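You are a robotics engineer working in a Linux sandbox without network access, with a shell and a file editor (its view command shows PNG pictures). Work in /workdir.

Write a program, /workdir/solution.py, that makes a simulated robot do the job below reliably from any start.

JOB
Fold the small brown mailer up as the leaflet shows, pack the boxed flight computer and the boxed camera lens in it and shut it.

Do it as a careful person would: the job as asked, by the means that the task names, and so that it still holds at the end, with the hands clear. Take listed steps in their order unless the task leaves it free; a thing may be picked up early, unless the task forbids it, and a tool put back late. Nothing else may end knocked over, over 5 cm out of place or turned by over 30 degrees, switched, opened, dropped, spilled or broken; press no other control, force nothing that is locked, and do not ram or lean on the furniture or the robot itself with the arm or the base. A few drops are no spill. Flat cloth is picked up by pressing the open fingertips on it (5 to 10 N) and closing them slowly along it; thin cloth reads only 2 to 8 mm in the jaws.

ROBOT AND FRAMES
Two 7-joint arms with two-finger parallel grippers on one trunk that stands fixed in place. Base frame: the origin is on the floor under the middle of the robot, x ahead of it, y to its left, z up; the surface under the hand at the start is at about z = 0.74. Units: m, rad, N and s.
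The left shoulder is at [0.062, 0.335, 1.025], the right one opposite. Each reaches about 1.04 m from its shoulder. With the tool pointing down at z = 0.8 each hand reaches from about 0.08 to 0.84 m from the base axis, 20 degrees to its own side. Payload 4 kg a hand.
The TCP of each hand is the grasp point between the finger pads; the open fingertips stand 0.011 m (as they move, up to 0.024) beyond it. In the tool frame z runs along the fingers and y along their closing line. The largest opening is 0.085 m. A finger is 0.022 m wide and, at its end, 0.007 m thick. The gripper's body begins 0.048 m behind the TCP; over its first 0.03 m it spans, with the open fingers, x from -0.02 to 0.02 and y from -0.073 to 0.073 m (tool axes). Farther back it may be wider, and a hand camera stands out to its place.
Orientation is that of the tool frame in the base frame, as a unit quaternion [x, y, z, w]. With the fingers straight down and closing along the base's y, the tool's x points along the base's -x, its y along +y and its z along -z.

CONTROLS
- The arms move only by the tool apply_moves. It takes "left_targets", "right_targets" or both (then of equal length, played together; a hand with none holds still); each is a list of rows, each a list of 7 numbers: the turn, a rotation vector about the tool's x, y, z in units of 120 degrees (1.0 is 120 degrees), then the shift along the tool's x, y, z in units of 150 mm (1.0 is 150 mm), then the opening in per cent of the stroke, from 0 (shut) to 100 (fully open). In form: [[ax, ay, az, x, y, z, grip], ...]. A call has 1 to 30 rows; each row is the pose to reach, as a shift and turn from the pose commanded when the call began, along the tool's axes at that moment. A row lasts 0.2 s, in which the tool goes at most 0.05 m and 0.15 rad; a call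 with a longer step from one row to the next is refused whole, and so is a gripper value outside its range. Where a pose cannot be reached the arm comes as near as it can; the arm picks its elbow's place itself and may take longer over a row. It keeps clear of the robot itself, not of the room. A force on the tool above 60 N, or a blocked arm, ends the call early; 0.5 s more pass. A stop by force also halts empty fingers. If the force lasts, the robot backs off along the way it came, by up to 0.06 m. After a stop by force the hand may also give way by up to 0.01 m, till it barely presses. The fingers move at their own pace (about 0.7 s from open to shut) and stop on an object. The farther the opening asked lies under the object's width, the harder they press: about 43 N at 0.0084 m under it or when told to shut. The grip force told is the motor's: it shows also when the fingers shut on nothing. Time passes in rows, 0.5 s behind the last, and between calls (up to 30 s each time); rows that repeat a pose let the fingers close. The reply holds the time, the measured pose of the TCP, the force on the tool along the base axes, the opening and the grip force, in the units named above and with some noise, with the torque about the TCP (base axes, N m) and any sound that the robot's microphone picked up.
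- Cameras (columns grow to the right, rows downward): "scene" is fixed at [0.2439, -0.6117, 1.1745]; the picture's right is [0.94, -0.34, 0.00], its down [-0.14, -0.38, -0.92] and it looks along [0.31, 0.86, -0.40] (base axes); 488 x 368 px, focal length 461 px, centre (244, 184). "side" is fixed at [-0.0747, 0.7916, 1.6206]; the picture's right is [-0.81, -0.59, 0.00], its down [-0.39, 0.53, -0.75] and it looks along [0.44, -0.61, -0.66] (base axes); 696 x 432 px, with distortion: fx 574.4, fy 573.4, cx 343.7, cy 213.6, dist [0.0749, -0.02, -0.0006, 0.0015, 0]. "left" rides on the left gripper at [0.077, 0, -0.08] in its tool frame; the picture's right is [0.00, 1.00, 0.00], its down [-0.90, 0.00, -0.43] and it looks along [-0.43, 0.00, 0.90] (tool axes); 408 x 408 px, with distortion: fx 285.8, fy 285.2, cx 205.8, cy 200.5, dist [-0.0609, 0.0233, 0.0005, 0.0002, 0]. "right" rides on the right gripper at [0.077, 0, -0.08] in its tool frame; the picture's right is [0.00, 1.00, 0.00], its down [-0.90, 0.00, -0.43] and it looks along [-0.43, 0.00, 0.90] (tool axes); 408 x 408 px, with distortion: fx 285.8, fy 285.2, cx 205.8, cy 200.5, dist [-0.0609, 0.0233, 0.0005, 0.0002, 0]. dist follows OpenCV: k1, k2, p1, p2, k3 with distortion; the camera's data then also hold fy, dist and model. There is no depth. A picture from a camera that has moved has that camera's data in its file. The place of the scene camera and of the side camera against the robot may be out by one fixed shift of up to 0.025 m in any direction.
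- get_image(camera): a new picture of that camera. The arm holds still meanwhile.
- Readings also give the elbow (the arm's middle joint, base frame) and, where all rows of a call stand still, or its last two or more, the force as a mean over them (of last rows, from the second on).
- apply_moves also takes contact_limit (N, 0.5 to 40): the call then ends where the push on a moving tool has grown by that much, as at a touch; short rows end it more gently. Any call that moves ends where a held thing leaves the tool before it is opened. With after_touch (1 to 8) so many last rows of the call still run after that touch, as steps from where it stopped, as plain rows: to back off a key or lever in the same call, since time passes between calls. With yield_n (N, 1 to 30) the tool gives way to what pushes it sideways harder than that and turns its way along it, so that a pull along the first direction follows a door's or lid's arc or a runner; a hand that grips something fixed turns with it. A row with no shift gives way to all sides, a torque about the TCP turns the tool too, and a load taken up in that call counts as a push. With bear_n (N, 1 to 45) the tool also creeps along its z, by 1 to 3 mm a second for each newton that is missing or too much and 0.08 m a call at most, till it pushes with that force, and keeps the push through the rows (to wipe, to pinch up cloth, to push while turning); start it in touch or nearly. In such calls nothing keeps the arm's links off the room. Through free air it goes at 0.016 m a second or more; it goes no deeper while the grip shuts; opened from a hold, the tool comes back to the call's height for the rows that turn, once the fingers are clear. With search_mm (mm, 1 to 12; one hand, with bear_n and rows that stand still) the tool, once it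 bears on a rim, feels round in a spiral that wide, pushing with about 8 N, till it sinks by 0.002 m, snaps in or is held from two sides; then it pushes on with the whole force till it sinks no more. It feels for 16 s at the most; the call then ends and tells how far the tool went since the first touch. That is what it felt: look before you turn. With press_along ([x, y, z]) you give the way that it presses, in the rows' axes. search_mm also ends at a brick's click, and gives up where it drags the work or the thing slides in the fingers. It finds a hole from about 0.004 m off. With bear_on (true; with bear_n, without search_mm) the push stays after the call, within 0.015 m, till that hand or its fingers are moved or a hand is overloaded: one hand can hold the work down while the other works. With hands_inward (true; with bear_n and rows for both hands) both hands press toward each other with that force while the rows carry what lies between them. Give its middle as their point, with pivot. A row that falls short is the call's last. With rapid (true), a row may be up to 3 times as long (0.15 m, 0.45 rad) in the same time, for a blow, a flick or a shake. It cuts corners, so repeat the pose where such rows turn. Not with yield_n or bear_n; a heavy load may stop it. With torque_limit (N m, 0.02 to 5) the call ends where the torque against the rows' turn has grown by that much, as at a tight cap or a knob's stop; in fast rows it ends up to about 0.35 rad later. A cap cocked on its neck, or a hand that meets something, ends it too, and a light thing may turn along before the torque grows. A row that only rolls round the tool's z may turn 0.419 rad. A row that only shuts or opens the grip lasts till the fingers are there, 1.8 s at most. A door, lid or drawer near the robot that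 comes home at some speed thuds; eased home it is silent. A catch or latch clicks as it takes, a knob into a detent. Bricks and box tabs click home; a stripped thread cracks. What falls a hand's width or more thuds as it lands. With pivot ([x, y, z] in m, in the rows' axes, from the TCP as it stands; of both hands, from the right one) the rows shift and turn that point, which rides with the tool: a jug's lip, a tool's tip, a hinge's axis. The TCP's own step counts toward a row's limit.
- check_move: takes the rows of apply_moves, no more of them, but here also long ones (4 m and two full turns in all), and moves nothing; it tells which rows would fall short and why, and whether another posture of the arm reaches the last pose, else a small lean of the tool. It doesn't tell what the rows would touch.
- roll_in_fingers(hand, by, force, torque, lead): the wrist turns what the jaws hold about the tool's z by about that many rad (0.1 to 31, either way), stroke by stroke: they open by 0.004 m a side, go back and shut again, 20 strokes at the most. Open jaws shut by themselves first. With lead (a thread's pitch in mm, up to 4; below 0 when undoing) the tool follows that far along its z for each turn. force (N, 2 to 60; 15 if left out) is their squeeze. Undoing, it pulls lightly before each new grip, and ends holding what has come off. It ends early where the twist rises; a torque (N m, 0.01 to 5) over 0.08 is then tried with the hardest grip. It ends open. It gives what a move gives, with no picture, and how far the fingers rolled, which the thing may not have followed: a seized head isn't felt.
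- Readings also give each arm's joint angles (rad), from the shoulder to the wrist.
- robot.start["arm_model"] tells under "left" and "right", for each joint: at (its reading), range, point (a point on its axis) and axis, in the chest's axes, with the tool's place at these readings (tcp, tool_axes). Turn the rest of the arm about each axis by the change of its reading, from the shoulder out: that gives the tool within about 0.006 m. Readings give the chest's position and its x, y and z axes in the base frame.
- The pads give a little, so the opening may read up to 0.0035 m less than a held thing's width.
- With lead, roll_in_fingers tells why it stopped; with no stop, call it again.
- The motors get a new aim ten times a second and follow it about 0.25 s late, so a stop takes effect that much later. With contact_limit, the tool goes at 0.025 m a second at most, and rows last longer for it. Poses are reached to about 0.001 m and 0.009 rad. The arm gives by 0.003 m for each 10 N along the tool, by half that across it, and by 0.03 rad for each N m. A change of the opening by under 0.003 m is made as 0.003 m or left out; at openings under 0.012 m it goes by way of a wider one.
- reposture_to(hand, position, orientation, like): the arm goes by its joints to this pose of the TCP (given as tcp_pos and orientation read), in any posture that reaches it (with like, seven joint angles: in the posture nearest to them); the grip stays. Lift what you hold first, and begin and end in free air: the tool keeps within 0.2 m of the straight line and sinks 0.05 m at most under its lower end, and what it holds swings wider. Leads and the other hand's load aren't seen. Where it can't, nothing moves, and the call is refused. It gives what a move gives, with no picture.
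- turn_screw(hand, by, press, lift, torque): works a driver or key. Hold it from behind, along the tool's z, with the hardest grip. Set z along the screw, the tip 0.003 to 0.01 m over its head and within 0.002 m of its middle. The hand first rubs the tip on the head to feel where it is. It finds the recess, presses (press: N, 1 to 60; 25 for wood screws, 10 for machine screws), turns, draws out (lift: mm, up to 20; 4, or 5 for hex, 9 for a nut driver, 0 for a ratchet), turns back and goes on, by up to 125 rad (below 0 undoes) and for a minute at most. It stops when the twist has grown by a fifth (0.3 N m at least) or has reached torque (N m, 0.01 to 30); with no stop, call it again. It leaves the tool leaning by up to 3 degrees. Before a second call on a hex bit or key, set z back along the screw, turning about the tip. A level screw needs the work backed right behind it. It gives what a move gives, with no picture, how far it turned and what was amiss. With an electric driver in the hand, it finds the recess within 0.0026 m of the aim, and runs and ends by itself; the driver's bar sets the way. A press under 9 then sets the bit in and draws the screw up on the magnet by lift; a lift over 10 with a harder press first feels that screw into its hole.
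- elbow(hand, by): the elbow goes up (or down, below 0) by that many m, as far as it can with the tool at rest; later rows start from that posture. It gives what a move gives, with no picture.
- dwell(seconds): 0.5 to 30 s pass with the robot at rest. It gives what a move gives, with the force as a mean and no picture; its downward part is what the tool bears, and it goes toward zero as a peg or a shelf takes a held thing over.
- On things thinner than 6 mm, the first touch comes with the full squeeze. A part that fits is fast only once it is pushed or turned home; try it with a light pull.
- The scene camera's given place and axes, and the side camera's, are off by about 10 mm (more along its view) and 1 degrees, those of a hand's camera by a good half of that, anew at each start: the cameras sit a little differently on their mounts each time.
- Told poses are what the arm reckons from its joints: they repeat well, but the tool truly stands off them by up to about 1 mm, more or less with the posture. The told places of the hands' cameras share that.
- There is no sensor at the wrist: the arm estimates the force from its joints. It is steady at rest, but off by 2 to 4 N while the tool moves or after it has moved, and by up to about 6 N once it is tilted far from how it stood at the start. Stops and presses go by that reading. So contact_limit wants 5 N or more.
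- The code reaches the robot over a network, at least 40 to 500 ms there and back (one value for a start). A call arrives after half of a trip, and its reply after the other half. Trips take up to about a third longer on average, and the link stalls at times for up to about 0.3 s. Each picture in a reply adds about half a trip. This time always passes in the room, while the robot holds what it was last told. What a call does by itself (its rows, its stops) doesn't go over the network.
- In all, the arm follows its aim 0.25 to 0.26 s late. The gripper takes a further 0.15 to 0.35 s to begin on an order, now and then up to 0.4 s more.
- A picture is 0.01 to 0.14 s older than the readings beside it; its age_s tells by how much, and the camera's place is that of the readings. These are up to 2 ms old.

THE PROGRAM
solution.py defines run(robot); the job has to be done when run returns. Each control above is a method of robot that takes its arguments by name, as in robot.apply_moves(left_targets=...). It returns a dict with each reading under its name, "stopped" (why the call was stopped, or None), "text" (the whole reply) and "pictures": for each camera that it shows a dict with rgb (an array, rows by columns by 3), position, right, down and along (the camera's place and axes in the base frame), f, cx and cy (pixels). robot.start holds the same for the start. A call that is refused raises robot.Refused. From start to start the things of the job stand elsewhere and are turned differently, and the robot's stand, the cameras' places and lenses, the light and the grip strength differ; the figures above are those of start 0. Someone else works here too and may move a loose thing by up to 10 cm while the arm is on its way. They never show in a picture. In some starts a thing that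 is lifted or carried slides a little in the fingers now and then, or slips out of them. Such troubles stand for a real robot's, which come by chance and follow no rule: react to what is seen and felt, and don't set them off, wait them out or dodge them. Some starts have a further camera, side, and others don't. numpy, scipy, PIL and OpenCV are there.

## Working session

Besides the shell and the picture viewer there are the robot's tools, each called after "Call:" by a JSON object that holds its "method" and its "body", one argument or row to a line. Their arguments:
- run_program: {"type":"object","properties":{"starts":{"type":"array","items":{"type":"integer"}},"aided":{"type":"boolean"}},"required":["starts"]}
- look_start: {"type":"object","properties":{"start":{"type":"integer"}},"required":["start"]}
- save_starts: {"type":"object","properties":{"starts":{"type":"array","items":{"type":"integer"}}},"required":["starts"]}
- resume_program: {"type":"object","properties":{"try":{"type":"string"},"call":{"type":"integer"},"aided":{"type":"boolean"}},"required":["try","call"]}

Start 0 reads:
clock: 0.0
left_tcp_pos: [0.5062, 0.399, 1.0769]
left_orientation: [0.0, 1.0, 0.0, 0.0]
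left_force: [0.0, 0.0, 0.0]
left_moment: [0.0, 0.0, 0.0]
left_grip_width: 0.0851
left_grasp_force: 0.1
left_joint angles: [0.461, 0.435, 0.979, 1.37, -0.358, 1.522, -2.651]
left_elbow: [0.2269, 0.257, 1.4042]
right_tcp_pos: [0.4521, -0.0805, 1.081]
right_orientation: [0.0, 1.0, 0.0, -0.001]
right_force: [0.0, 0.0, 0.0]
right_moment: [0.0, 0.0, 0.0]
right_grip_width: 0.0851
right_grasp_force: 0.0
right_joint angles: [0.361, 0.391, -0.319, 1.276, 0.12, 1.494, 2.475]
right_elbow: [0.21, -0.2789, 1.415]
chest position: [0.0001, 0.0, 1.0245]
chest axes: [[1.0, 0.0, 0.0], [0.0, 1.0, 0.0], [0.0, 0.0, 1.0]]
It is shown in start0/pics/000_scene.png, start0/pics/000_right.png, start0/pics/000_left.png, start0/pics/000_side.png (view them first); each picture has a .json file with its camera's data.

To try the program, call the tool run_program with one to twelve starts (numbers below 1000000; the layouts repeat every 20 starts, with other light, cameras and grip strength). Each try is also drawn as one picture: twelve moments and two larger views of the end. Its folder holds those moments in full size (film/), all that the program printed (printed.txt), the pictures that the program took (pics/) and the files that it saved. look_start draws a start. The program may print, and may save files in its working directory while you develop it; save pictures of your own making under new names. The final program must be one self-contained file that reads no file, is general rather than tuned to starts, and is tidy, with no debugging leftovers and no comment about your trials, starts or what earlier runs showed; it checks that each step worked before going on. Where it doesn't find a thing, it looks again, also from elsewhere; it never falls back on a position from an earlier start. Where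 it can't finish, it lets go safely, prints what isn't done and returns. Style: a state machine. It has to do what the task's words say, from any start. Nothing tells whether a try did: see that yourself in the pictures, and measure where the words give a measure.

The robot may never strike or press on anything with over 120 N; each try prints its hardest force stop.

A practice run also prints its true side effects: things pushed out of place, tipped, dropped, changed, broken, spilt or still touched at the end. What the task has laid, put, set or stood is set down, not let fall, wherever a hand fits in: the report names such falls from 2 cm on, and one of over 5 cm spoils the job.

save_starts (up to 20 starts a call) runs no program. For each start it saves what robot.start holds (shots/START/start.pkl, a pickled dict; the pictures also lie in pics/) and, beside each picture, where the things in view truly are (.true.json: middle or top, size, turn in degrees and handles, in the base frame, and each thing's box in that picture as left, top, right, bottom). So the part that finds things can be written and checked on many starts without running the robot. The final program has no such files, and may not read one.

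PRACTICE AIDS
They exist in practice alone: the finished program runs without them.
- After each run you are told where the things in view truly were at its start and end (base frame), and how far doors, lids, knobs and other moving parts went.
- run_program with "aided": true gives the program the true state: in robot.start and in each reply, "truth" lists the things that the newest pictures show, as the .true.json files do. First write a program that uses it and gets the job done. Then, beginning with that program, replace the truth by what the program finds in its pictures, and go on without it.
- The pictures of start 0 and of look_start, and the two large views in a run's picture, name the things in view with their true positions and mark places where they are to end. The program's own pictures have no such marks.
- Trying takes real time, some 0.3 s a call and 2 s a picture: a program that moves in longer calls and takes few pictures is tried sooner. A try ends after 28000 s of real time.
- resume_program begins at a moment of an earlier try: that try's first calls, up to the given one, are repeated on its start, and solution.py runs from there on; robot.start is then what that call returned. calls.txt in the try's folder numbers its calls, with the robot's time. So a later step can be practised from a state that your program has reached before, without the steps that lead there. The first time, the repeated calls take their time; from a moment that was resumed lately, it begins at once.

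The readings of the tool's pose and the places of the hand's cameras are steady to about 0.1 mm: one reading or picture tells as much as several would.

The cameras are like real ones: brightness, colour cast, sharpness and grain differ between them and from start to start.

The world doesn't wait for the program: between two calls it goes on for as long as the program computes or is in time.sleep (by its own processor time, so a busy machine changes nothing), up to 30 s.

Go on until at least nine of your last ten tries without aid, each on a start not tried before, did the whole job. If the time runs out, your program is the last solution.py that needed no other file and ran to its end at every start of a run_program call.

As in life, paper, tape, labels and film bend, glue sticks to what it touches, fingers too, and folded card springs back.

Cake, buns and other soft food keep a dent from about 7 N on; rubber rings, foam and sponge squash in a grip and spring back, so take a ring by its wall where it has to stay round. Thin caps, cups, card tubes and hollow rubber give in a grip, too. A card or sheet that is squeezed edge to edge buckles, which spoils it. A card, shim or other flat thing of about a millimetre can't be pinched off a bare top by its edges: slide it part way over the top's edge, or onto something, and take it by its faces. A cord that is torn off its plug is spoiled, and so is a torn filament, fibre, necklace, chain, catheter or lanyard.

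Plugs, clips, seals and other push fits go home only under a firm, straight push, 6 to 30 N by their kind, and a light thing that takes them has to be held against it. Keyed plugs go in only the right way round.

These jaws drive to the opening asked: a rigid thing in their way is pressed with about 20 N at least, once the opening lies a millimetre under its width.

```bash
cd /workdir; ls -laR . | head -50; cat start0/pics/*.json; nproc; free -g; python3 --version
```

```text
.:
total 16
drwxr-xr-x  4 agent agent 4096 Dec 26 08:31 .
drwxr-xr-x 22 root  root  4096 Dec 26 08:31 ..
drwxr-xr-x  2 agent agent 4096 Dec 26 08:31 pics
drwxr-xr-x  3 agent agent 4096 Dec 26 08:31 start0

./pics:
total 8
drwxr-xr-x 2 agent agent 4096 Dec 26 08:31 .
drwxr-xr-x 4 agent agent 4096 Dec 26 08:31 ..

./start0:
total 12
drwxr-xr-x 3 agent agent 4096 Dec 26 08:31 .
drwxr-xr-x 4 agent agent 4096 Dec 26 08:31 ..
drwxr-xr-x 2 agent agent 4096 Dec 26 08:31 pics

./start0/pics:
total 1248
drwxr-xr-x 2 agent agent   4096 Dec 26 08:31 .
drwxr-xr-x 3 agent agent   4096 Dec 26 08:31 ..
-rw-r--r-- 1 agent agent    275 Jan  1  1970 000_left.json
-rw-r--r-- 1 agent agent 206380 Jan  1  1970 000_left.png
-rw-r--r-- 1 agent agent    275 Jan  1  1970 000_right.json
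-rw-r--r-- 1 agent agent 250004 Jan  1  1970 000_right.png
-rw-r--r-- 1 agent agent    199 Jan  1  1970 000_scene.json
-rw-r--r-- 1 agent agent 304965 Jan  1  1970 000_scene.png
-rw-r--r-- 1 agent agent    276 Jan  1  1970 000_side.json
-rw-r--r-- 1 agent agent 481562 Jan  1  1970 000_side.png
{"position": [0.4292, 0.3989, 1.1567], "right": [-0.0005, 1.0, -0.0005], "down": [0.9024, 0.0007, 0.4309], "along": [0.4309, -0.0002, -0.9024], "f": 285.8, "cx": 205.8, "cy": 200.5, "fy": 285.2, "dist": [-0.0609, 0.0233, 0.0005, 0.0002, 0], "model": "radial", "age_s": 0.098}{"position": [0.3758, -0.0797, 1.1602], "right": [0.0001, 1.0, -0.0008], "down": [0.9029, 0.0002, 0.4298], "along": [0.4298, -0.0009, -0.9029], "f": 285.8, "cx": 205.8, "cy": 200.5, "fy": 285.2, "dist": [-0.0609, 0.0233, 0.0005, 0.0002, 0], "model": "radial", "age_s": 0.081}{"position": [0.2439, -0.6117, 1.1745], "right": [0.9399, -0.3415, 0.0], "down": [-0.1375, -0.3784, -0.9154], "along": [0.3126, 0.8603, -0.4026], "f": 460.6, "cx": 244.0, "cy": 184.0, "age_s": 0.099}{"position": [-0.0747, 0.7916, 1.6206], "right": [-0.807, -0.5905, 0.0], "down": [-0.3904, 0.5335, -0.7503], "along": [0.4431, -0.6055, -0.6611], "f": 574.4, "cx": 343.7, "cy": 213.6, "fy": 573.4, "dist": [0.0749, -0.02, -0.0006, 0.0015, 0], "model": "radial", "age_s": 0.093}2
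               total        used        free      shared  buff/cache   available
Mem:               3           0           3           0           0           3
Swap:              0           0           0
Python 3.13.15
```

View /workdir/start0/pics/000_scene.png

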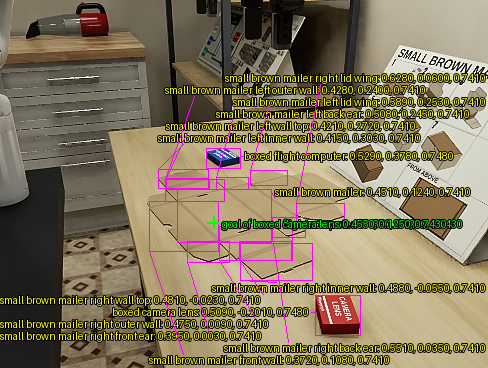

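View /workdir/start0/pics/000_right.png

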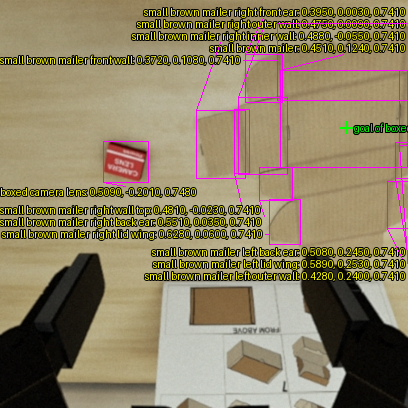

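View /workdir/start0/pics/000_left.png

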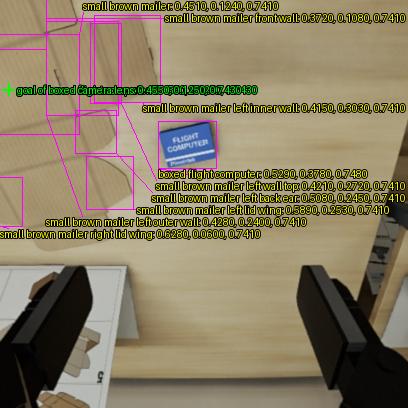

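View /workdir/start0/pics/000_side.png

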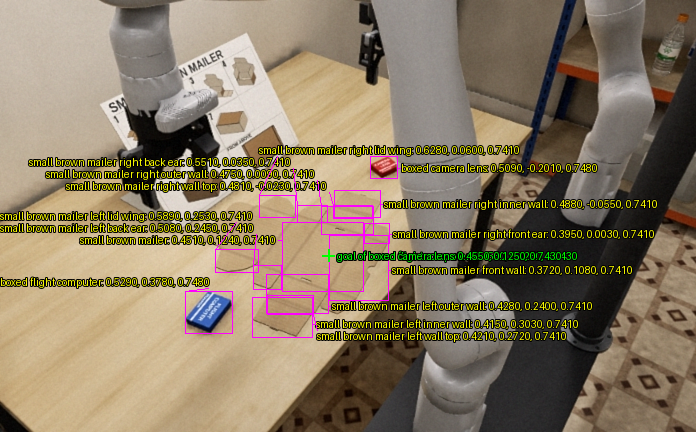

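Call:
{"method": "save_starts", "body": {
  "starts": [0,1,2,3,4,5,6,7,8,9,10,11,12,13,14,15,16,17,18,19]
}}

```text
shots/0: start.pkl, pics/000_scene.true.json, pics/000_right.true.json, pics/000_left.true.json, pics/000_side.true.json
shots/1: start.pkl, pics/000_scene.true.json, pics/000_right.true.json, pics/000_left.true.json, pics/000_side.true.json
shots/2: start.pkl, pics/000_scene.true.json, pics/000_right.true.json, pics/000_left.true.json, pics/000_side.true.json
shots/3: start.pkl, pics/000_scene.true.json, pics/000_right.true.json, pics/000_left.true.json, pics/000_side.true.json
shots/4: start.pkl, pics/000_scene.true.json, pics/000_right.true.json, pics/000_left.true.json, pics/000_side.true.json
shots/5: start.pkl, pics/000_scene.true.json, pics/000_right.true.json, pics/000_left.true.json, pics/000_side.true.json
shots/6: start.pkl, pics/000_scene.true.json, pics/000_right.true.json, pics/000_left.true.json, pics/000_side.true.json
shots/7: start.pkl, pics/000_scene.true.json, pics/000_right.true.json, pics/000_left.true.json, pics/000_side.true.json
shots/8: start.pkl, pics/000_scene.true.json, pics/000_right.true.json, pics/000_left.true.json, pics/000_side.true.json
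shots/9: start.pkl, pics/000_scene.true.json, pics/000_right.true.json, pics/000_left.true.json, pics/000_side.true.json
shots/10: start.pkl, pics/000_scene.true.json, pics/000_right.true.json, pics/000_left.true.json, pics/000_side.true.json
shots/11: start.pkl, pics/000_scene.true.json, pics/000_right.true.json, pics/000_left.true.json, pics/000_side.true.json
shots/12: start.pkl, pics/000_scene.true.json, pics/000_right.true.json, pics/000_left.true.json, pics/000_side.true.json
shots/13: start.pkl, pics/000_scene.true.json, pics/000_right.true.json, pics/000_left.true.json, pics/000_side.true.json
shots/14: start.pkl, pics/000_scene.true.json, pics/000_right.true.json, pics/000_left.true.json, pics/000_side.true.json
shots/15: start.pkl, pics/000_scene.true.json, pics/000_right.true.json, pics/000_left.true.json, pics/000_side.true.json
shots/16: start.pkl, pics/000_scene.true.json, pics/000_right.true.json, pics/000_left.true.json, pics/000_side.true.json
shots/17: start.pkl, pics/000_scene.true.json, pics/000_right.true.json, pics/000_left.true.json, pics/000_side.true.json
shots/18: start.pkl, pics/000_scene.true.json, pics/000_right.true.json, pics/000_left.true.json, pics/000_side.true.json
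shots/19: start.pkl, pics/000_scene.true.json, pics/000_right.true.json, pics/000_left.true.json, pics/000_side.true.json
```

```bash
cd /workdir; ls -R shots/0; for f in shots/0/pics/*.true.json; do echo $f; cat $f; echo; done; python3 -c "
import pickle
s=pickle.load(open('shots/0/start.pkl','rb'))
for k,v in s.items():
    if k=='pictures':
        for c,p in v.items(): print(c,{a:(b if a!='rgb' else b.shape) for a,b in p.items()})
    else: print(k,v)
"; pip list 2>/dev/null
```

```text
shots/0:
pics
start.pkl

shots/0/pics:
000_left.json
000_left.png
000_left.true.json
000_right.json
000_right.png
000_right.true.json
000_scene.json
000_scene.png
000_scene.true.json
000_side.json
000_side.png
000_side.true.json
shots/0/pics/000_left.true.json
{"time_s": 0.0, "things": [{"name": "small brown mailer", "centre": [0.451, 0.124, 0.741], "size": [0.176, 0.103, 0.003], "yaw": -78.0, "tilt": 0, "foot_top_z": [0.74, 0.743], "box": [-5, 34, 79, 134]}, {"name": "boxed flight computer", "centre": [0.529, 0.378, 0.748], "size": [0.072, 0.052, 0.017], "yaw": 101.0, "tilt": 0, "foot_top_z": [0.74, 0.757], "box": [158, 121, 216, 168]}, {"name": "small brown mailer inside", "top": [0.455, 0.125, 0.743], "size": [0.132, 0.076], "yaw": -78.0}, {"name": "boxed camera lens", "centre": [0.509, -0.201, 0.748], "size": [0.056, 0.046, 0.017], "yaw": -108.0, "tilt": 0, "foot_top_z": [0.74, 0.757]}, {"name": "small brown mailer right inner wall", "centre": [0.488, -0.055, 0.741], "handles": [[0.492, -0.076, 0.741]], "moves": "turns", "axis": [-0.98, -0.2, 0.0], "pivot": [0.482, -0.027, 0.741], "now": -0.0, "shut_open": [90.0, 0.0]}, {"name": "small brown mailer right wall top", "centre": [0.481, -0.023, 0.741], "moves": "turns", "axis": [-0.98, -0.2, 0.0], "pivot": [0.481, -0.02, 0.741], "now":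 -0.0, "shut_open": [90.0, 0.0]}, {"name": "small brown mailer right outer wall", "centre": [0.475, 0.009, 0.741], "moves": "turns", "axis": [-0.98, -0.2, 0.0], "pivot": [0.469, 0.038, 0.741], "now": -0.0, "shut_open": [90.0, 0.0]}, {"name": "small brown mailer right front ear", "centre": [0.395, 0.003, 0.741], "handles": [[0.402, -0.013, 0.741]], "moves": "turns", "axis": [-0.98, -0.2, 0.0], "pivot": [0.388, 0.025, 0.741], "now": -0.0, "shut_open": [90.0, 0.0]}, {"name": "small brown mailer left inner wall", "centre": [0.415, 0.303, 0.741], "handles": [[0.411, 0.324, 0.741]], "moves": "turns", "axis": [0.98, 0.2, 0.0], "pivot": [0.421, 0.275, 0.741], "now": -0.0, "shut_open": [90.0, 0.0], "box": [94, 15, 160, 102]}, {"name": "small brown mailer left wall top", "centre": [0.421, 0.272, 0.741], "moves": "turns", "axis": [0.98, 0.2, 0.0], "pivot": [0.422, 0.269, 0.741], "now": -0.0, "shut_open": [90.0, 0.0], "box": [90, 23, 121, 103]}, {"name": "small brown mailer left back ear", "centre": [0.508, 0.245, 0.741], "handles": [[0.501, 0.261, 0.741]], "moves": "turns", "axis": [0.98, 0.2, 0.0], "pivot": [0.515, 0.224, 0.741], "now": 0.0, "shut_open": [90.0, 0.0], "box": [75, 110, 116, 153]}, {"name": "small brown mailer right back ear", "centre": [0.551, 0.035, 0.741], "handles": [[0.55, 0.018, 0.741]], "moves": "turns", "axis": [-0.98, -0.2, 0.0], "pivot": [0.548, 0.057, 0.741], "now": 0.0, "shut_open": [90.0, 0.0]}, {"name": "small brown mailer left lid wing", "centre": [0.589, 0.253, 0.741], "handles": [[0.595, 0.275, 0.741]], "moves": "turns", "axis": [0.98, 0.2, 0.0], "pivot": [0.592, 0.231, 0.741], "now": 0.0, "shut_open": [90.0, 0.0], "box": [86, 156, 133, 209]}, {"name": "small brown mailer left outer wall", "centre": [0.428, 0.24, 0.741], "moves": "turns", "axis": [0.98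, 0.2, 0.0], "pivot": [0.434, 0.211, 0.741], "now": -0.0, "shut_open": [90.0, 0.0], "box": [46, 21, 118, 115]}, {"name": "small brown mailer front wall", "centre": [0.372, 0.108, 0.741], "moves": "turns", "axis": [-0.2, 0.98, 0.0], "pivot": [0.401, 0.114, 0.741], "now": 0.0, "shut_open": [90.0, 0.0], "box": [-3, -8, 46, 49]}, {"name": "small brown mailer right lid wing", "centre": [0.628, 0.06, 0.741], "handles": [[0.642, 0.042, 0.741]], "moves": "turns", "axis": [-0.98, -0.2, 0.0], "pivot": [0.622, 0.081, 0.741], "now": 0.0, "shut_open": [90.0, 0.0], "box": [-5, 177, 22, 226]}]}
shots/0/pics/000_right.true.json
{"time_s": 0.0, "things": [{"name": "small brown mailer", "centre": [0.451, 0.124, 0.741], "size": [0.176, 0.103, 0.003], "yaw": -78.0, "tilt": 0, "foot_top_z": [0.74, 0.743], "box": [280, 70, 407, 167]}, {"name": "boxed flight computer", "centre": [0.529, 0.378, 0.748], "size": [0.072, 0.052, 0.017], "yaw": 101.0, "tilt": 0, "foot_top_z": [0.74, 0.757]}, {"name": "small brown mailer inside", "top": [0.455, 0.125, 0.743], "size": [0.132, 0.076], "yaw": -78.0}, {"name": "boxed camera lens", "centre": [0.509, -0.201, 0.748], "size": [0.056, 0.046, 0.017], "yaw": -108.0, "tilt": 0, "foot_top_z": [0.74, 0.757], "box": [103, 141, 148, 182]}, {"name": "small brown mailer right inner wall", "centre": [0.488, -0.055, 0.741], "handles": [[0.492, -0.076, 0.741]], "moves": "turns", "axis": [-0.98, -0.2, 0.0], "pivot": [0.482, -0.027, 0.741], "now": -0.0, "shut_open": [90.0, 0.0], "box": [196, 110, 245, 178]}, {"name": "small brown mailer right wall top", "centre": [0.481, -0.023, 0.741], "moves": "turns", "axis": [-0.98, -0.2, 0.0], "pivot": [0.481, -0.02, 0.741], "now": -0.0, "shut_open": [90.0, 0.0], "box": [234, 109, 249, 173]}, {"name": "small brown mailer right outer wall",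 "centre": [0.475, 0.009, 0.741], "moves": "turns", "axis": [-0.98, -0.2, 0.0], "pivot": [0.469, 0.038, 0.741], "now": -0.0, "shut_open": [90.0, 0.0], "box": [238, 97, 287, 174]}, {"name": "small brown mailer right front ear", "centre": [0.395, 0.003, 0.741], "handles": [[0.402, -0.013, 0.741]], "moves": "turns", "axis": [-0.98, -0.2, 0.0], "pivot": [0.388, 0.025, 0.741], "now": -0.0, "shut_open": [90.0, 0.0], "box": [245, 54, 282, 102]}, {"name": "small brown mailer left inner wall", "centre": [0.415, 0.303, 0.741], "handles": [[0.411, 0.324, 0.741]], "moves": "turns", "axis": [0.98, 0.2, 0.0], "pivot": [0.421, 0.275, 0.741], "now": -0.0, "shut_open": [90.0, 0.0]}, {"name": "small brown mailer left wall top", "centre": [0.421, 0.272, 0.741], "moves": "turns", "axis": [0.98, 0.2, 0.0], "pivot": [0.422, 0.269, 0.741], "now": -0.0, "shut_open": [90.0, 0.0]}, {"name": "small brown mailer left back ear", "centre": [0.508, 0.245, 0.741], "handles": [[0.501, 0.261, 0.741]], "moves": "turns", "axis": [0.98, 0.2, 0.0], "pivot": [0.515, 0.224, 0.741], "now": 0.0, "shut_open": [90.0, 0.0], "box": [395, 142, 417, 178]}, {"name": "small brown mailer right back ear", "centre": [0.551, 0.035, 0.741], "handles": [[0.55, 0.018, 0.741]], "moves": "turns", "axis": [-0.98, -0.2, 0.0], "pivot": [0.548, 0.057, 0.741], "now": 0.0, "shut_open": [90.0, 0.0], "box": [259, 167, 292, 200]}, {"name": "small brown mailer left lid wing", "centre": [0.589, 0.253, 0.741], "handles": [[0.595, 0.275, 0.741]], "moves": "turns", "axis": [0.98, 0.2, 0.0], "pivot": [0.592, 0.231, 0.741], "now": 0.0, "shut_open": [90.0, 0.0], "box": [387, 181, 417, 228]}, {"name": "small brown mailer left outer wall", "centre": [0.428, 0.24, 0.741], "moves": "turns", "axis": [0.98, 0.2, 0.0], "pivot": [0.434, 0.211, 0.741], "now":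 -0.0, "shut_open": [90.0, 0.0], "box": [399, 70, 417, 145]}, {"name": "small brown mailer front wall", "centre": [0.372, 0.108, 0.741], "moves": "turns", "axis": [-0.2, 0.98, 0.0], "pivot": [0.401, 0.114, 0.741], "now": 0.0, "shut_open": [90.0, 0.0], "box": [277, 23, 409, 100]}, {"name": "small brown mailer right lid wing", "centre": [0.628, 0.06, 0.741], "handles": [[0.642, 0.042, 0.741]], "moves": "turns", "axis": [-0.98, -0.2, 0.0], "pivot": [0.622, 0.081, 0.741], "now": 0.0, "shut_open": [90.0, 0.0], "box": [269, 199, 300, 244]}]}
shots/0/pics/000_scene.true.json
{"time_s": 0.0, "things": [{"name": "small brown mailer", "centre": [0.451, 0.124, 0.741], "size": [0.176, 0.103, 0.003], "yaw": -78.0, "tilt": 0, "foot_top_z": [0.74, 0.743], "box": [177, 189, 271, 242]}, {"name": "boxed flight computer", "centre": [0.529, 0.378, 0.748], "size": [0.072, 0.052, 0.017], "yaw": 101.0, "tilt": 0, "foot_top_z": [0.74, 0.757], "box": [206, 148, 240, 168]}, {"name": "small brown mailer inside", "top": [0.455, 0.125, 0.743], "size": [0.132, 0.076], "yaw": -78.0}, {"name": "boxed camera lens", "centre": [0.509, -0.201, 0.748], "size": [0.056, 0.046, 0.017], "yaw": -108.0, "tilt": 0, "foot_top_z": [0.74, 0.757], "box": [315, 295, 360, 335]}, {"name": "small brown mailer right inner wall", "centre": [0.488, -0.055, 0.741], "handles": [[0.492, -0.076, 0.741]], "moves": "turns", "axis": [-0.98, -0.2, 0.0], "pivot": [0.482, -0.027, 0.741], "now": -0.0, "shut_open": [90.0, 0.0], "box": [240, 243, 312, 280]}, {"name": "small brown mailer right wall top", "centre": [0.481, -0.023, 0.741], "moves": "turns", "axis": [-0.98, -0.2, 0.0], "pivot": [0.481, -0.02, 0.741], "now": -0.0, "shut_open": [90.0, 0.0], "box": [239, 241, 291, 260]}, {"name": "small brown mailer right outer wall", "centre":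 [0.475, 0.009, 0.741], "moves": "turns", "axis": [-0.98, -0.2, 0.0], "pivot": [0.469, 0.038, 0.741], "now": -0.0, "shut_open": [90.0, 0.0], "box": [219, 226, 292, 260]}, {"name": "small brown mailer right front ear", "centre": [0.395, 0.003, 0.741], "handles": [[0.402, -0.013, 0.741]], "moves": "turns", "axis": [-0.98, -0.2, 0.0], "pivot": [0.388, 0.025, 0.741], "now": -0.0, "shut_open": [90.0, 0.0], "box": [187, 241, 229, 262]}, {"name": "small brown mailer left inner wall", "centre": [0.415, 0.303, 0.741], "handles": [[0.411, 0.324, 0.741]], "moves": "turns", "axis": [0.98, 0.2, 0.0], "pivot": [0.421, 0.275, 0.741], "now": -0.0, "shut_open": [90.0, 0.0], "box": [158, 169, 208, 188]}, {"name": "small brown mailer left wall top", "centre": [0.421, 0.272, 0.741], "moves": "turns", "axis": [0.98, 0.2, 0.0], "pivot": [0.422, 0.269, 0.741], "now": -0.0, "shut_open": [90.0, 0.0], "box": [166, 178, 209, 189]}, {"name": "small brown mailer left back ear", "centre": [0.508, 0.245, 0.741], "handles": [[0.501, 0.261, 0.741]], "moves": "turns", "axis": [0.98, 0.2, 0.0], "pivot": [0.515, 0.224, 0.741], "now": 0.0, "shut_open": [90.0, 0.0], "box": [216, 177, 248, 189]}, {"name": "small brown mailer right back ear", "centre": [0.551, 0.035, 0.741], "handles": [[0.55, 0.018, 0.741]], "moves": "turns", "axis": [-0.98, -0.2, 0.0], "pivot": [0.548, 0.057, 0.741], "now": 0.0, "shut_open": [90.0, 0.0], "box": [272, 217, 305, 237]}, {"name": "small brown mailer left lid wing", "centre": [0.589, 0.253, 0.741], "handles": [[0.595, 0.275, 0.741]], "moves": "turns", "axis": [0.98, 0.2, 0.0], "pivot": [0.592, 0.231, 0.741], "now": 0.0, "shut_open": [90.0, 0.0], "box": [250, 170, 287, 185]}, {"name": "small brown mailer left outer wall", "centre": [0.428, 0.24, 0.741], "moves": "turns", "axis": [0.98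, 0.2, 0.0], "pivot": [0.434, 0.211, 0.741], "now": -0.0, "shut_open": [90.0, 0.0], "box": [165, 179, 224, 201]}, {"name": "small brown mailer front wall", "centre": [0.372, 0.108, 0.741], "moves": "turns", "axis": [-0.2, 0.98, 0.0], "pivot": [0.401, 0.114, 0.741], "now": 0.0, "shut_open": [90.0, 0.0], "box": [149, 201, 218, 251]}, {"name": "small brown mailer right lid wing", "centre": [0.628, 0.06, 0.741], "handles": [[0.642, 0.042, 0.741]], "moves": "turns", "axis": [-0.98, -0.2, 0.0], "pivot": [0.622, 0.081, 0.741], "now": 0.0, "shut_open": [90.0, 0.0], "box": [296, 203, 344, 221]}]}
shots/0/pics/000_side.true.json
{"time_s": 0.0, "things": [{"name": "small brown mailer", "centre": [0.451, 0.124, 0.741], "size": [0.176, 0.103, 0.003], "yaw": -78.0, "tilt": 0, "foot_top_z": [0.74, 0.743], "box": [282, 222, 363, 291]}, {"name": "boxed flight computer", "centre": [0.529, 0.378, 0.748], "size": [0.072, 0.052, 0.017], "yaw": 101.0, "tilt": 0, "foot_top_z": [0.74, 0.757], "box": [185, 291, 232, 333]}, {"name": "small brown mailer inside", "top": [0.455, 0.125, 0.743], "size": [0.132, 0.076], "yaw": -78.0}, {"name": "boxed camera lens", "centre": [0.509, -0.201, 0.748], "size": [0.056, 0.046, 0.017], "yaw": -108.0, "tilt": 0, "foot_top_z": [0.74, 0.757], "box": [370, 156, 397, 178]}, {"name": "small brown mailer right inner wall", "centre": [0.488, -0.055, 0.741], "handles": [[0.492, -0.076, 0.741]], "moves": "turns", "axis": [-0.98, -0.2, 0.0], "pivot": [0.482, -0.027, 0.741], "now": -0.0, "shut_open": [90.0, 0.0], "box": [334, 190, 380, 217]}, {"name": "small brown mailer right wall top", "centre": [0.481, -0.023, 0.741], "moves": "turns", "axis": [-0.98, -0.2, 0.0], "pivot": [0.481, -0.02, 0.741], "now": -0.0, "shut_open": [90.0, 0.0], "box": [333, 205, 372, 218]}, {"name":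 "small brown mailer right outer wall", "centre": [0.475, 0.009, 0.741], "moves": "turns", "axis": [-0.98, -0.2, 0.0], "pivot": [0.469, 0.038, 0.741], "now": -0.0, "shut_open": [90.0, 0.0], "box": [321, 206, 373, 234]}, {"name": "small brown mailer right front ear", "centre": [0.395, 0.003, 0.741], "handles": [[0.402, -0.013, 0.741]], "moves": "turns", "axis": [-0.98, -0.2, 0.0], "pivot": [0.388, 0.025, 0.741], "now": -0.0, "shut_open": [90.0, 0.0], "box": [364, 223, 389, 243]}, {"name": "small brown mailer left inner wall", "centre": [0.415, 0.303, 0.741], "handles": [[0.411, 0.324, 0.741]], "moves": "turns", "axis": [0.98, 0.2, 0.0], "pivot": [0.421, 0.275, 0.741], "now": -0.0, "shut_open": [90.0, 0.0], "box": [252, 297, 312, 337]}, {"name": "small brown mailer left wall top", "centre": [0.421, 0.272, 0.741], "moves": "turns", "axis": [0.98, 0.2, 0.0], "pivot": [0.422, 0.269, 0.741], "now": -0.0, "shut_open": [90.0, 0.0], "box": [267, 295, 313, 314]}, {"name": "small brown mailer left back ear", "centre": [0.508, 0.245, 0.741], "handles": [[0.501, 0.261, 0.741]], "moves": "turns", "axis": [0.98, 0.2, 0.0], "pivot": [0.515, 0.224, 0.741], "now": 0.0, "shut_open": [90.0, 0.0], "box": [253, 265, 281, 289]}, {"name": "small brown mailer right back ear", "centre": [0.551, 0.035, 0.741], "handles": [[0.55, 0.018, 0.741]], "moves": "turns", "axis": [-0.98, -0.2, 0.0], "pivot": [0.548, 0.057, 0.741], "now": 0.0, "shut_open": [90.0, 0.0], "box": [297, 205, 327, 222]}, {"name": "small brown mailer left lid wing", "centre": [0.589, 0.253, 0.741], "handles": [[0.595, 0.275, 0.741]], "moves": "turns", "axis": [0.98, 0.2, 0.0], "pivot": [0.592, 0.231, 0.741], "now": 0.0, "shut_open": [90.0, 0.0], "box": [215, 249, 258, 272]}, {"name": "small brown mailer left outer wall", "centre":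 [0.428, 0.24, 0.741], "moves": "turns", "axis": [0.98, 0.2, 0.0], "pivot": [0.434, 0.211, 0.741], "now": -0.0, "shut_open": [90.0, 0.0], "box": [266, 274, 328, 313]}, {"name": "small brown mailer front wall", "centre": [0.372, 0.108, 0.741], "moves": "turns", "axis": [-0.2, 0.98, 0.0], "pivot": [0.401, 0.114, 0.741], "now": 0.0, "shut_open": [90.0, 0.0], "box": [329, 235, 388, 300]}, {"name": "small brown mailer right lid wing", "centre": [0.628, 0.06, 0.741], "handles": [[0.642, 0.042, 0.741]], "moves": "turns", "axis": [-0.98, -0.2, 0.0], "pivot": [0.622, 0.081, 0.741], "now": 0.0, "shut_open": [90.0, 0.0], "box": [259, 195, 295, 217]}]}
stopped None
text clock: 0.0
left_tcp_pos: [0.5062, 0.399, 1.0769]
left_orientation: [0.0, 1.0, 0.0, 0.0]
left_force: [0.0, 0.0, 0.0]
left_moment: [0.0, 0.0, 0.0]
left_grip_width: 0.0851
left_grasp_force: 0.1
left_joint angles: [0.461, 0.435, 0.979, 1.37, -0.358, 1.522, -2.651]
left_elbow: [0.2269, 0.257, 1.4042]
right_tcp_pos: [0.4521, -0.0805, 1.081]
right_orientation: [0.0, 1.0, 0.0, -0.001]
right_force: [0.0, 0.0, 0.0]
right_moment: [0.0, 0.0, 0.0]
right_grip_width: 0.0851
right_grasp_force: 0.0
right_joint angles: [0.361, 0.391, -0.319, 1.276, 0.12, 1.494, 2.475]
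right_elbow: [0.21, -0.2789, 1.415]
chest position: [0.0001, 0.0, 1.0245]
chest axes: [[1.0, 0.0, 0.0], [0.0, 1.0, 0.0], [0.0, 0.0, 1.0]]
clock 0.0
left_tcp_pos [0.5062, 0.399, 1.0769]
left_orientation [0.0, 1.0, 0.0, 0.0]
left_force [0.0, 0.0, 0.0]
left_moment [0.0, 0.0, 0.0]
left_grip_width 0.0851
left_grasp_force 0.1
left_joint angles [0.461, 0.435, 0.979, 1.37, -0.358, 1.522, -2.651]
left_elbow [0.2269, 0.257, 1.4042]
right_tcp_pos [0.4521, -0.0805, 1.081]
right_orientation [0.0, 1.0, 0.0, -0.001]
right_force [0.0, 0.0, 0.0]
right_moment [0.0, 0.0, 0.0]
right_grip_width 0.0851
right_grasp_force 0.0
right_joint angles [0.361, 0.391, -0.319, 1.276, 0.12, 1.494, 2.475]
right_elbow [0.21, -0.2789, 1.415]
chest position [0.0001, 0.0, 1.0245]
chest axes [[1.0, 0.0, 0.0], [0.0, 1.0, 0.0], [0.0, 0.0, 1.0]]
scene {'position': array([ 0.2439, -0.6117,  1.1745]), 'right': array([ 0.9399, -0.3415,  0.    ]), 'down': array([-0.1375, -0.3784, -0.9154]), 'along': array([ 0.3126,  0.8603, -0.4026]), 'f': 460.6, 'cx': 244.0, 'cy': 184.0, 'age_s': 0.099, 'rgb': (368, 488, 3)}
right {'position': array([ 0.3758, -0.0797,  1.1602]), 'right': array([ 1.e-04,  1.e+00, -8.e-04]), 'down': array([9.029e-01, 2.000e-04, 4.298e-01]), 'along': array([ 4.298e-01, -9.000e-04, -9.029e-01]), 'f': 285.8, 'cx': 205.8, 'cy': 200.5, 'fy': 285.2, 'dist': array([-0.0609,  0.0233,  0.0005,  0.0002,  0.    ]), 'model': 'radial', 'age_s': 0.081, 'rgb': (408, 408, 3)}
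left {'position': array([0.4292, 0.3989, 1.1567]), 'right': array([-5.e-04,  1.e+00, -5.e-04]), 'down': array([9.024e-01, 7.000e-04, 4.309e-01]), 'along': array([ 4.309e-01, -2.000e-04, -9.024e-01]), 'f': 285.8, 'cx': 205.8, 'cy': 200.5, 'fy': 285.2, 'dist': array([-0.0609,  0.0233,  0.0005,  0.0002,  0.    ]), 'model': 'radial', 'age_s': 0.098, 'rgb': (408, 408, 3)}
side {'position': array([-0.0747,  0.7916,  1.6206]), 'right': array([-0.807 , -0.5905,  0.    ]), 'down': array([-0.3904,  0.5335, -0.7503]), 'along': array([ 0.4431, -0.6055, -0.6611]), 'f': 574.4, 'cx': 343.7, 'cy': 213.6, 'fy': 573.4, 'dist': array([ 0.0749, -0.02  , -0.0006,  0.0015,  0.    ]), 'model': 'radial', 'age_s': 0.093, 'rgb': (432, 696, 3)}
arm_model {'left': {'at': [0.46007, 0.43476, 0.9793, 1.37026, -0.35779, 1.52175, -2.65046], 'range': [[-3.05433, 3.05433], [-2.19911, 2.19911], [-3.05433, 3.05433], [0.03491, 2.53073], [-3.05433, 3.05433], [-2.04204, 2.04204], [-3.05433, 3.05433]], 'point': [[0.06, 0.33, -0.1284], [0.0624, 0.3348, 0.0], [0.1446, 0.3012, 0.1908], [0.2267, 0.2565, 0.3794], [0.413, 0.3495, 0.3668], [0.5063, 0.3993, 0.3616], [0.5064, 0.3991, 0.1941]], 'axis': [[0.0, 0.0, -1.0], [0.444, 0.896, 0.0], [0.3774, -0.187, 0.907], [-0.427, 0.8339, 0.3497], [0.8804, 0.4716, -0.0495], [-0.4721, 0.8815, -0.0001], [-0.0003, -0.0003, -1.0]], 'slides': [False, False, False, False, False, False, False], 'tcp': [0.5063, 0.399, 0.0521], 'tool_axes': [[-1.0, -0.0006, 0.0003], [-0.0006, 1.0, -0.0003], [-0.0003, -0.0003, -1.0]]}, 'right': {'at': [0.36076, 0.3913, -0.3187, 1.27653, 0.1199, 1.4933, 2.47505], 'range': [[-3.05433, 3.05433], [-2.19911, 2.19911], [-3.05433, 3.05433], [0.03491, 2.53073], [-3.05433, 3.05433], [-2.04204, 2.04204], [-3.05433, 3.05433]], 'point': [[0.06, -0.33, -0.1284], [0.0619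, -0.335, 0.0], [0.1392, -0.3127, 0.1945], [0.2104, -0.2793, 0.3897], [0.3699, -0.1459, 0.3741], [0.4528, -0.0805, 0.3658], [0.4525, -0.0804, 0.1983]], 'axis': [[0.0, 0.0, 1.0], [-0.353, 0.9356, 0.0], [-0.3568, -0.1346, -0.9244], [-0.6063, 0.7862, 0.1195], [-0.7836, -0.6163, 0.0786], [-0.6181, 0.7861, 0.0002], [0.0011, 0.0005, 1.0]], 'slides': [False, False, False, False, False, False, False], 'tcp': [0.4523, -0.0805, 0.0563], 'tool_axes': [[-1.0, 0.0002, 0.0011], [0.0001, 1.0, -0.0005], [-0.0011, -0.0005, -1.0]]}}
```

```bash
cd /workdir; python3 -c "import numpy, scipy, PIL, cv2; print(numpy.__version__, scipy.__version__, PIL.__version__, cv2.__version__)"; python3 -c "import mujoco" ; python3 -c "import matplotlib"; which gcc g++ cc; cat > summ.py <<'E'
import json,pickle,numpy as np
for i in range(20):
    s=pickle.load(open(f'shots/{i}/start.pkl','rb'))
    T={}
    for c in s['pictures']:
        for t in json.load(open(f'shots/{i}/pics/000_{c}.true.json'))['things']: T[t['name']]=t
    print(i, s['left_tcp_pos'], s['right_tcp_pos'], s['chest position'])
    for n,t in T.items():
        if 'pivot' in t: continue
        print('    ',n,t.get('centre',t.get('top')),t['size'],t['yaw'])
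E
python3 summ.py
```

```text
2.3.5 1.16.1 12.3.0 4.12.0
0 [0.5062, 0.399, 1.0769] [0.4521, -0.0805, 1.081] [0.0001, 0.0, 1.0245]
     small brown mailer [0.451, 0.124, 0.741] [0.176, 0.103, 0.003] -78.0
     boxed flight computer [0.529, 0.378, 0.748] [0.072, 0.052, 0.017] 101.0
     small brown mailer inside [0.455, 0.125, 0.743] [0.132, 0.076] -78.0
     boxed camera lens [0.509, -0.201, 0.748] [0.056, 0.046, 0.017] -108.0
1 [0.4896, 0.2355, 1.0386] [0.5194, -0.1592, 1.0111] [-0.0001, 0.0001, 1.0247]
     small brown mailer [0.432, 0.025, 0.741] [0.176, 0.103, 0.003] -107.0
     boxed flight computer [0.457, 0.313, 0.748] [0.072, 0.052, 0.017] -16.0
     small brown mailer inside [0.436, 0.024, 0.743] [0.132, 0.076] -107.0
     boxed camera lens [0.521, -0.278, 0.748] [0.056, 0.046, 0.017] -4.0
2 [0.4481, 0.1028, 1.0692] [0.5009, -0.2123, 1.0615] [0.0, 0.0001, 1.0248]
     small brown mailer [0.438, -0.057, 0.741] [0.176, 0.103, 0.003] -113.0
     boxed flight computer [0.532, 0.256, 0.748] [0.072, 0.052, 0.017] -153.0
     small brown mailer inside [0.442, -0.059, 0.743] [0.132, 0.076] -113.0
     boxed camera lens [0.497, -0.3, 0.748] [0.056, 0.046, 0.017] 33.0
3 [0.5165, 0.1689, 0.9794] [0.4364, -0.1466, 1.0721] [0.0001, 0.0001, 1.0248]
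     small brown mailer [0.37, 0.0, 0.741] [0.176, 0.103, 0.003] -106.0
     boxed flight computer [0.482, 0.306, 0.748] [0.072, 0.052, 0.017] -77.0
     small brown mailer inside [0.374, -0.001, 0.743] [0.132, 0.076] -106.0
     boxed camera lens [0.393, -0.278, 0.748] [0.056, 0.046, 0.017] -105.0
     mailer leaflet [0.795, 0.05, 0.873] [0.42, 0.193, 0.265] -90.0
4 [0.3755, 0.0229, 1.0345] [0.5246, -0.3922, 1.0296] [0.0, 0.0001, 1.0248]
     small brown mailer [0.469, -0.171, 0.741] [0.176, 0.103, 0.003] -65.0
     boxed flight computer [0.512, 0.182, 0.748] [0.072, 0.052, 0.017] 27.0
     small brown mailer inside [0.473, -0.169, 0.743] [0.132, 0.076] -65.0
     boxed camera lens [0.523, -0.445, 0.748] [0.056, 0.046, 0.017] 163.0
5 [0.5664, 0.3957, 0.9906] [0.4523, -0.0807, 1.0278] [-0.0001, -0.0, 1.0249]
     small brown mailer [0.415, 0.121, 0.741] [0.176, 0.103, 0.003] -81.0
     boxed flight computer [0.483, 0.379, 0.748] [0.072, 0.052, 0.017] -95.0
     small brown mailer inside [0.419, 0.122, 0.743] [0.132, 0.076] -81.0
     boxed camera lens [0.491, -0.208, 0.748] [0.056, 0.046, 0.017] -8.0
6 [0.4172, 0.1929, 1.07] [0.5161, -0.172, 0.9982] [-0.0, -0.0, 1.0249]
     small brown mailer [0.428, 0.009, 0.741] [0.176, 0.103, 0.003] -82.0
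     boxed flight computer [0.388, 0.304, 0.748] [0.072, 0.052, 0.017] -28.0
     small brown mailer inside [0.432, 0.01, 0.743] [0.132, 0.076] -82.0
     boxed camera lens [0.397, -0.291, 0.748] [0.056, 0.046, 0.017] 134.0
7 [0.4514, 0.301, 1.0389] [0.5201, -0.1575, 0.9843] [0.0001, 0.0003, 1.0248]
     small brown mailer [0.37, 0.044, 0.741] [0.176, 0.103, 0.003] -91.0
     boxed flight computer [0.373, 0.339, 0.748] [0.072, 0.052, 0.017] 91.0
     small brown mailer inside [0.374, 0.044, 0.743] [0.132, 0.076] -91.0
     boxed camera lens [0.363, -0.263, 0.748] [0.056, 0.046, 0.017] -74.0
8 [0.3758, 0.0186, 1.0068] [0.4558, -0.4307, 1.0572] [0.0002, -0.0, 1.0247]
     small brown mailer [0.364, -0.143, 0.741] [0.176, 0.103, 0.003] -63.0
     boxed flight computer [0.379, 0.234, 0.748] [0.072, 0.052, 0.017] -86.0
     small brown mailer inside [0.368, -0.142, 0.743] [0.132, 0.076] -63.0
     boxed camera lens [0.386, -0.402, 0.748] [0.056, 0.046, 0.017] 172.0
9 [0.4303, 0.1614, 1.0549] [0.4442, -0.313, 1.0737] [0.0001, 0.0001, 1.0247]
     small brown mailer [0.439, -0.08, 0.741] [0.176, 0.103, 0.003] 22.0
     boxed flight computer [0.465, 0.26, 0.748] [0.072, 0.052, 0.017] 2.0
     small brown mailer inside [0.437, -0.076, 0.743] [0.132, 0.076] 22.0
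     boxed camera lens [0.397, -0.323, 0.748] [0.056, 0.046, 0.017] -8.0
10 [0.5127, 0.1806, 0.9862] [0.509, -0.367, 1.0352] [0.0001, 0.0, 1.0247]
     small brown mailer [0.36, -0.072, 0.741] [0.176, 0.103, 0.003] -85.0
     boxed flight computer [0.393, 0.285, 0.748] [0.072, 0.052, 0.017] 137.0
     small brown mailer inside [0.364, -0.072, 0.743] [0.132, 0.076] -85.0
     boxed camera lens [0.403, -0.338, 0.748] [0.056, 0.046, 0.017] -175.0
     mailer leaflet [0.745, -0.05, 0.873] [0.42, 0.193, 0.265] -90.0
11 [0.4829, 0.2494, 1.0243] [0.4439, -0.1198, 1.0382] [-0.0001, 0.0002, 1.0249]
     small brown mailer [0.375, 0.07, 0.741] [0.176, 0.103, 0.003] -114.0
     boxed flight computer [0.341, 0.371, 0.748] [0.072, 0.052, 0.017] -45.0
     small brown mailer inside [0.379, 0.069, 0.743] [0.132, 0.076] -114.0
     boxed camera lens [0.414, -0.258, 0.748] [0.056, 0.046, 0.017] 119.0
12 [0.5362, 0.0906, 1.009] [0.54, -0.3187, 0.9918] [-0.0001, 0.0001, 1.0248]
     small brown mailer [0.435, -0.102, 0.741] [0.176, 0.103, 0.003] -69.0
     boxed flight computer [0.388, 0.336, 0.748] [0.072, 0.052, 0.017] -19.0
     small brown mailer inside [0.439, -0.1, 0.743] [0.132, 0.076] -69.0
     boxed camera lens [0.399, -0.338, 0.748] [0.056, 0.046, 0.017] 54.0
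13 [0.433, 0.1564, 1.0833] [0.5288, -0.283, 1.0108] [0.0001, -0.0, 1.0249]
     small brown mailer [0.393, -0.057, 0.741] [0.176, 0.103, 0.003] -129.0
     boxed flight computer [0.432, 0.293, 0.748] [0.072, 0.052, 0.017] 56.0
     small brown mailer inside [0.396, -0.059, 0.743] [0.132, 0.076] -129.0
     boxed camera lens [0.381, -0.291, 0.748] [0.056, 0.046, 0.017] -77.0
14 [0.4346, 0.1503, 1.0605] [0.4828, -0.2495, 1.0419] [-0.0001, -0.0001, 1.0248]
     small brown mailer [0.499, -0.055, 0.741] [0.176, 0.103, 0.003] -30.0
     boxed flight computer [0.493, 0.305, 0.748] [0.072, 0.052, 0.017] -129.0
     small brown mailer inside [0.501, -0.051, 0.743] [0.132, 0.076] -30.0
     boxed camera lens [0.526, -0.313, 0.748] [0.056, 0.046, 0.017] -154.0
15 [0.4752, 0.2625, 1.0457] [0.4513, -0.0848, 1.0326] [-0.0001, -0.0, 1.0248]
     small brown mailer [0.327, 0.04, 0.741] [0.176, 0.103, 0.003] -106.0
     boxed flight computer [0.346, 0.398, 0.748] [0.072, 0.052, 0.017] -104.0
     small brown mailer inside [0.331, 0.039, 0.743] [0.132, 0.076] -106.0
     boxed camera lens [0.43, -0.235, 0.748] [0.056, 0.046, 0.017] 119.0
16 [0.5089, 0.1909, 1.0293] [0.4329, -0.1551, 1.0649] [0.0, -0.0, 1.0247]
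     small brown mailer [0.48, -0.014, 0.741] [0.176, 0.103, 0.003] -76.0
     boxed flight computer [0.443, 0.302, 0.748] [0.072, 0.052, 0.017] -9.0
     small brown mailer inside [0.484, -0.013, 0.743] [0.132, 0.076] -76.0
     boxed camera lens [0.444, -0.312, 0.748] [0.056, 0.046, 0.017] -154.0
17 [0.4825, 0.2507, 1.045] [0.4246, -0.1765, 1.0676] [-0.0001, -0.0001, 1.0248]
     small brown mailer [0.454, 0.02, 0.741] [0.176, 0.103, 0.003] -144.0
     boxed flight computer [0.441, 0.348, 0.748] [0.072, 0.052, 0.017] 50.0
     small brown mailer inside [0.456, 0.016, 0.743] [0.132, 0.076] -144.0
     boxed camera lens [0.429, -0.317, 0.748] [0.056, 0.046, 0.017] 31.0
18 [0.4691, 0.2743, 1.0587] [0.5225, -0.1502, 0.9861] [-0.0002, 0.0, 1.0248]
     small brown mailer [0.412, 0.05, 0.741] [0.176, 0.103, 0.003] 22.0
     boxed flight computer [0.397, 0.386, 0.748] [0.072, 0.052, 0.017] 67.0
     small brown mailer inside [0.411, 0.053, 0.743] [0.132, 0.076] 22.0
     boxed camera lens [0.469, -0.253, 0.748] [0.056, 0.046, 0.017] -60.0
19 [0.3754, 0.035, 1.0201] [0.4902, -0.3915, 1.0002] [-0.0001, -0.0001, 1.0248]
     small brown mailer [0.359, -0.085, 0.741] [0.176, 0.103, 0.003] -111.0
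     boxed flight computer [0.392, 0.202, 0.748] [0.072, 0.052, 0.017] 27.0
     small brown mailer inside [0.363, -0.086, 0.743] [0.132, 0.076] -111.0
     boxed camera lens [0.413, -0.429, 0.748] [0.056, 0.046, 0.017] -62.0Traceback (most recent call last):
  File "<string>", line 1, in <module>
    import matplotlib
ModuleNotFoundError: No module named 'matplotlib'
which: no gcc in (/usr/local/sbin:/usr/local/bin:/usr/sbin:/usr/bin:/sbin:/bin)
which: no g++ in (/usr/local/sbin:/usr/local/bin:/usr/sbin:/usr/bin:/sbin:/bin)
which: no cc in (/usr/local/sbin:/usr/local/bin:/usr/sbin:/usr/bin:/sbin:/bin)
```

```bash
cd /workdir; python3 -c "
import pickle,cv2,numpy as np
s=pickle.load(open('shots/0/start.pkl','rb'))
for c,p in s['pictures'].items():
    cv2.imwrite(f'/tmp/v_{c}.png',cv2.resize(p['rgb'][:,:,::-1],None,fx=2.5,fy=2.5,interpolation=cv2.INTER_CUBIC))
"
```

```text
(no output)
```

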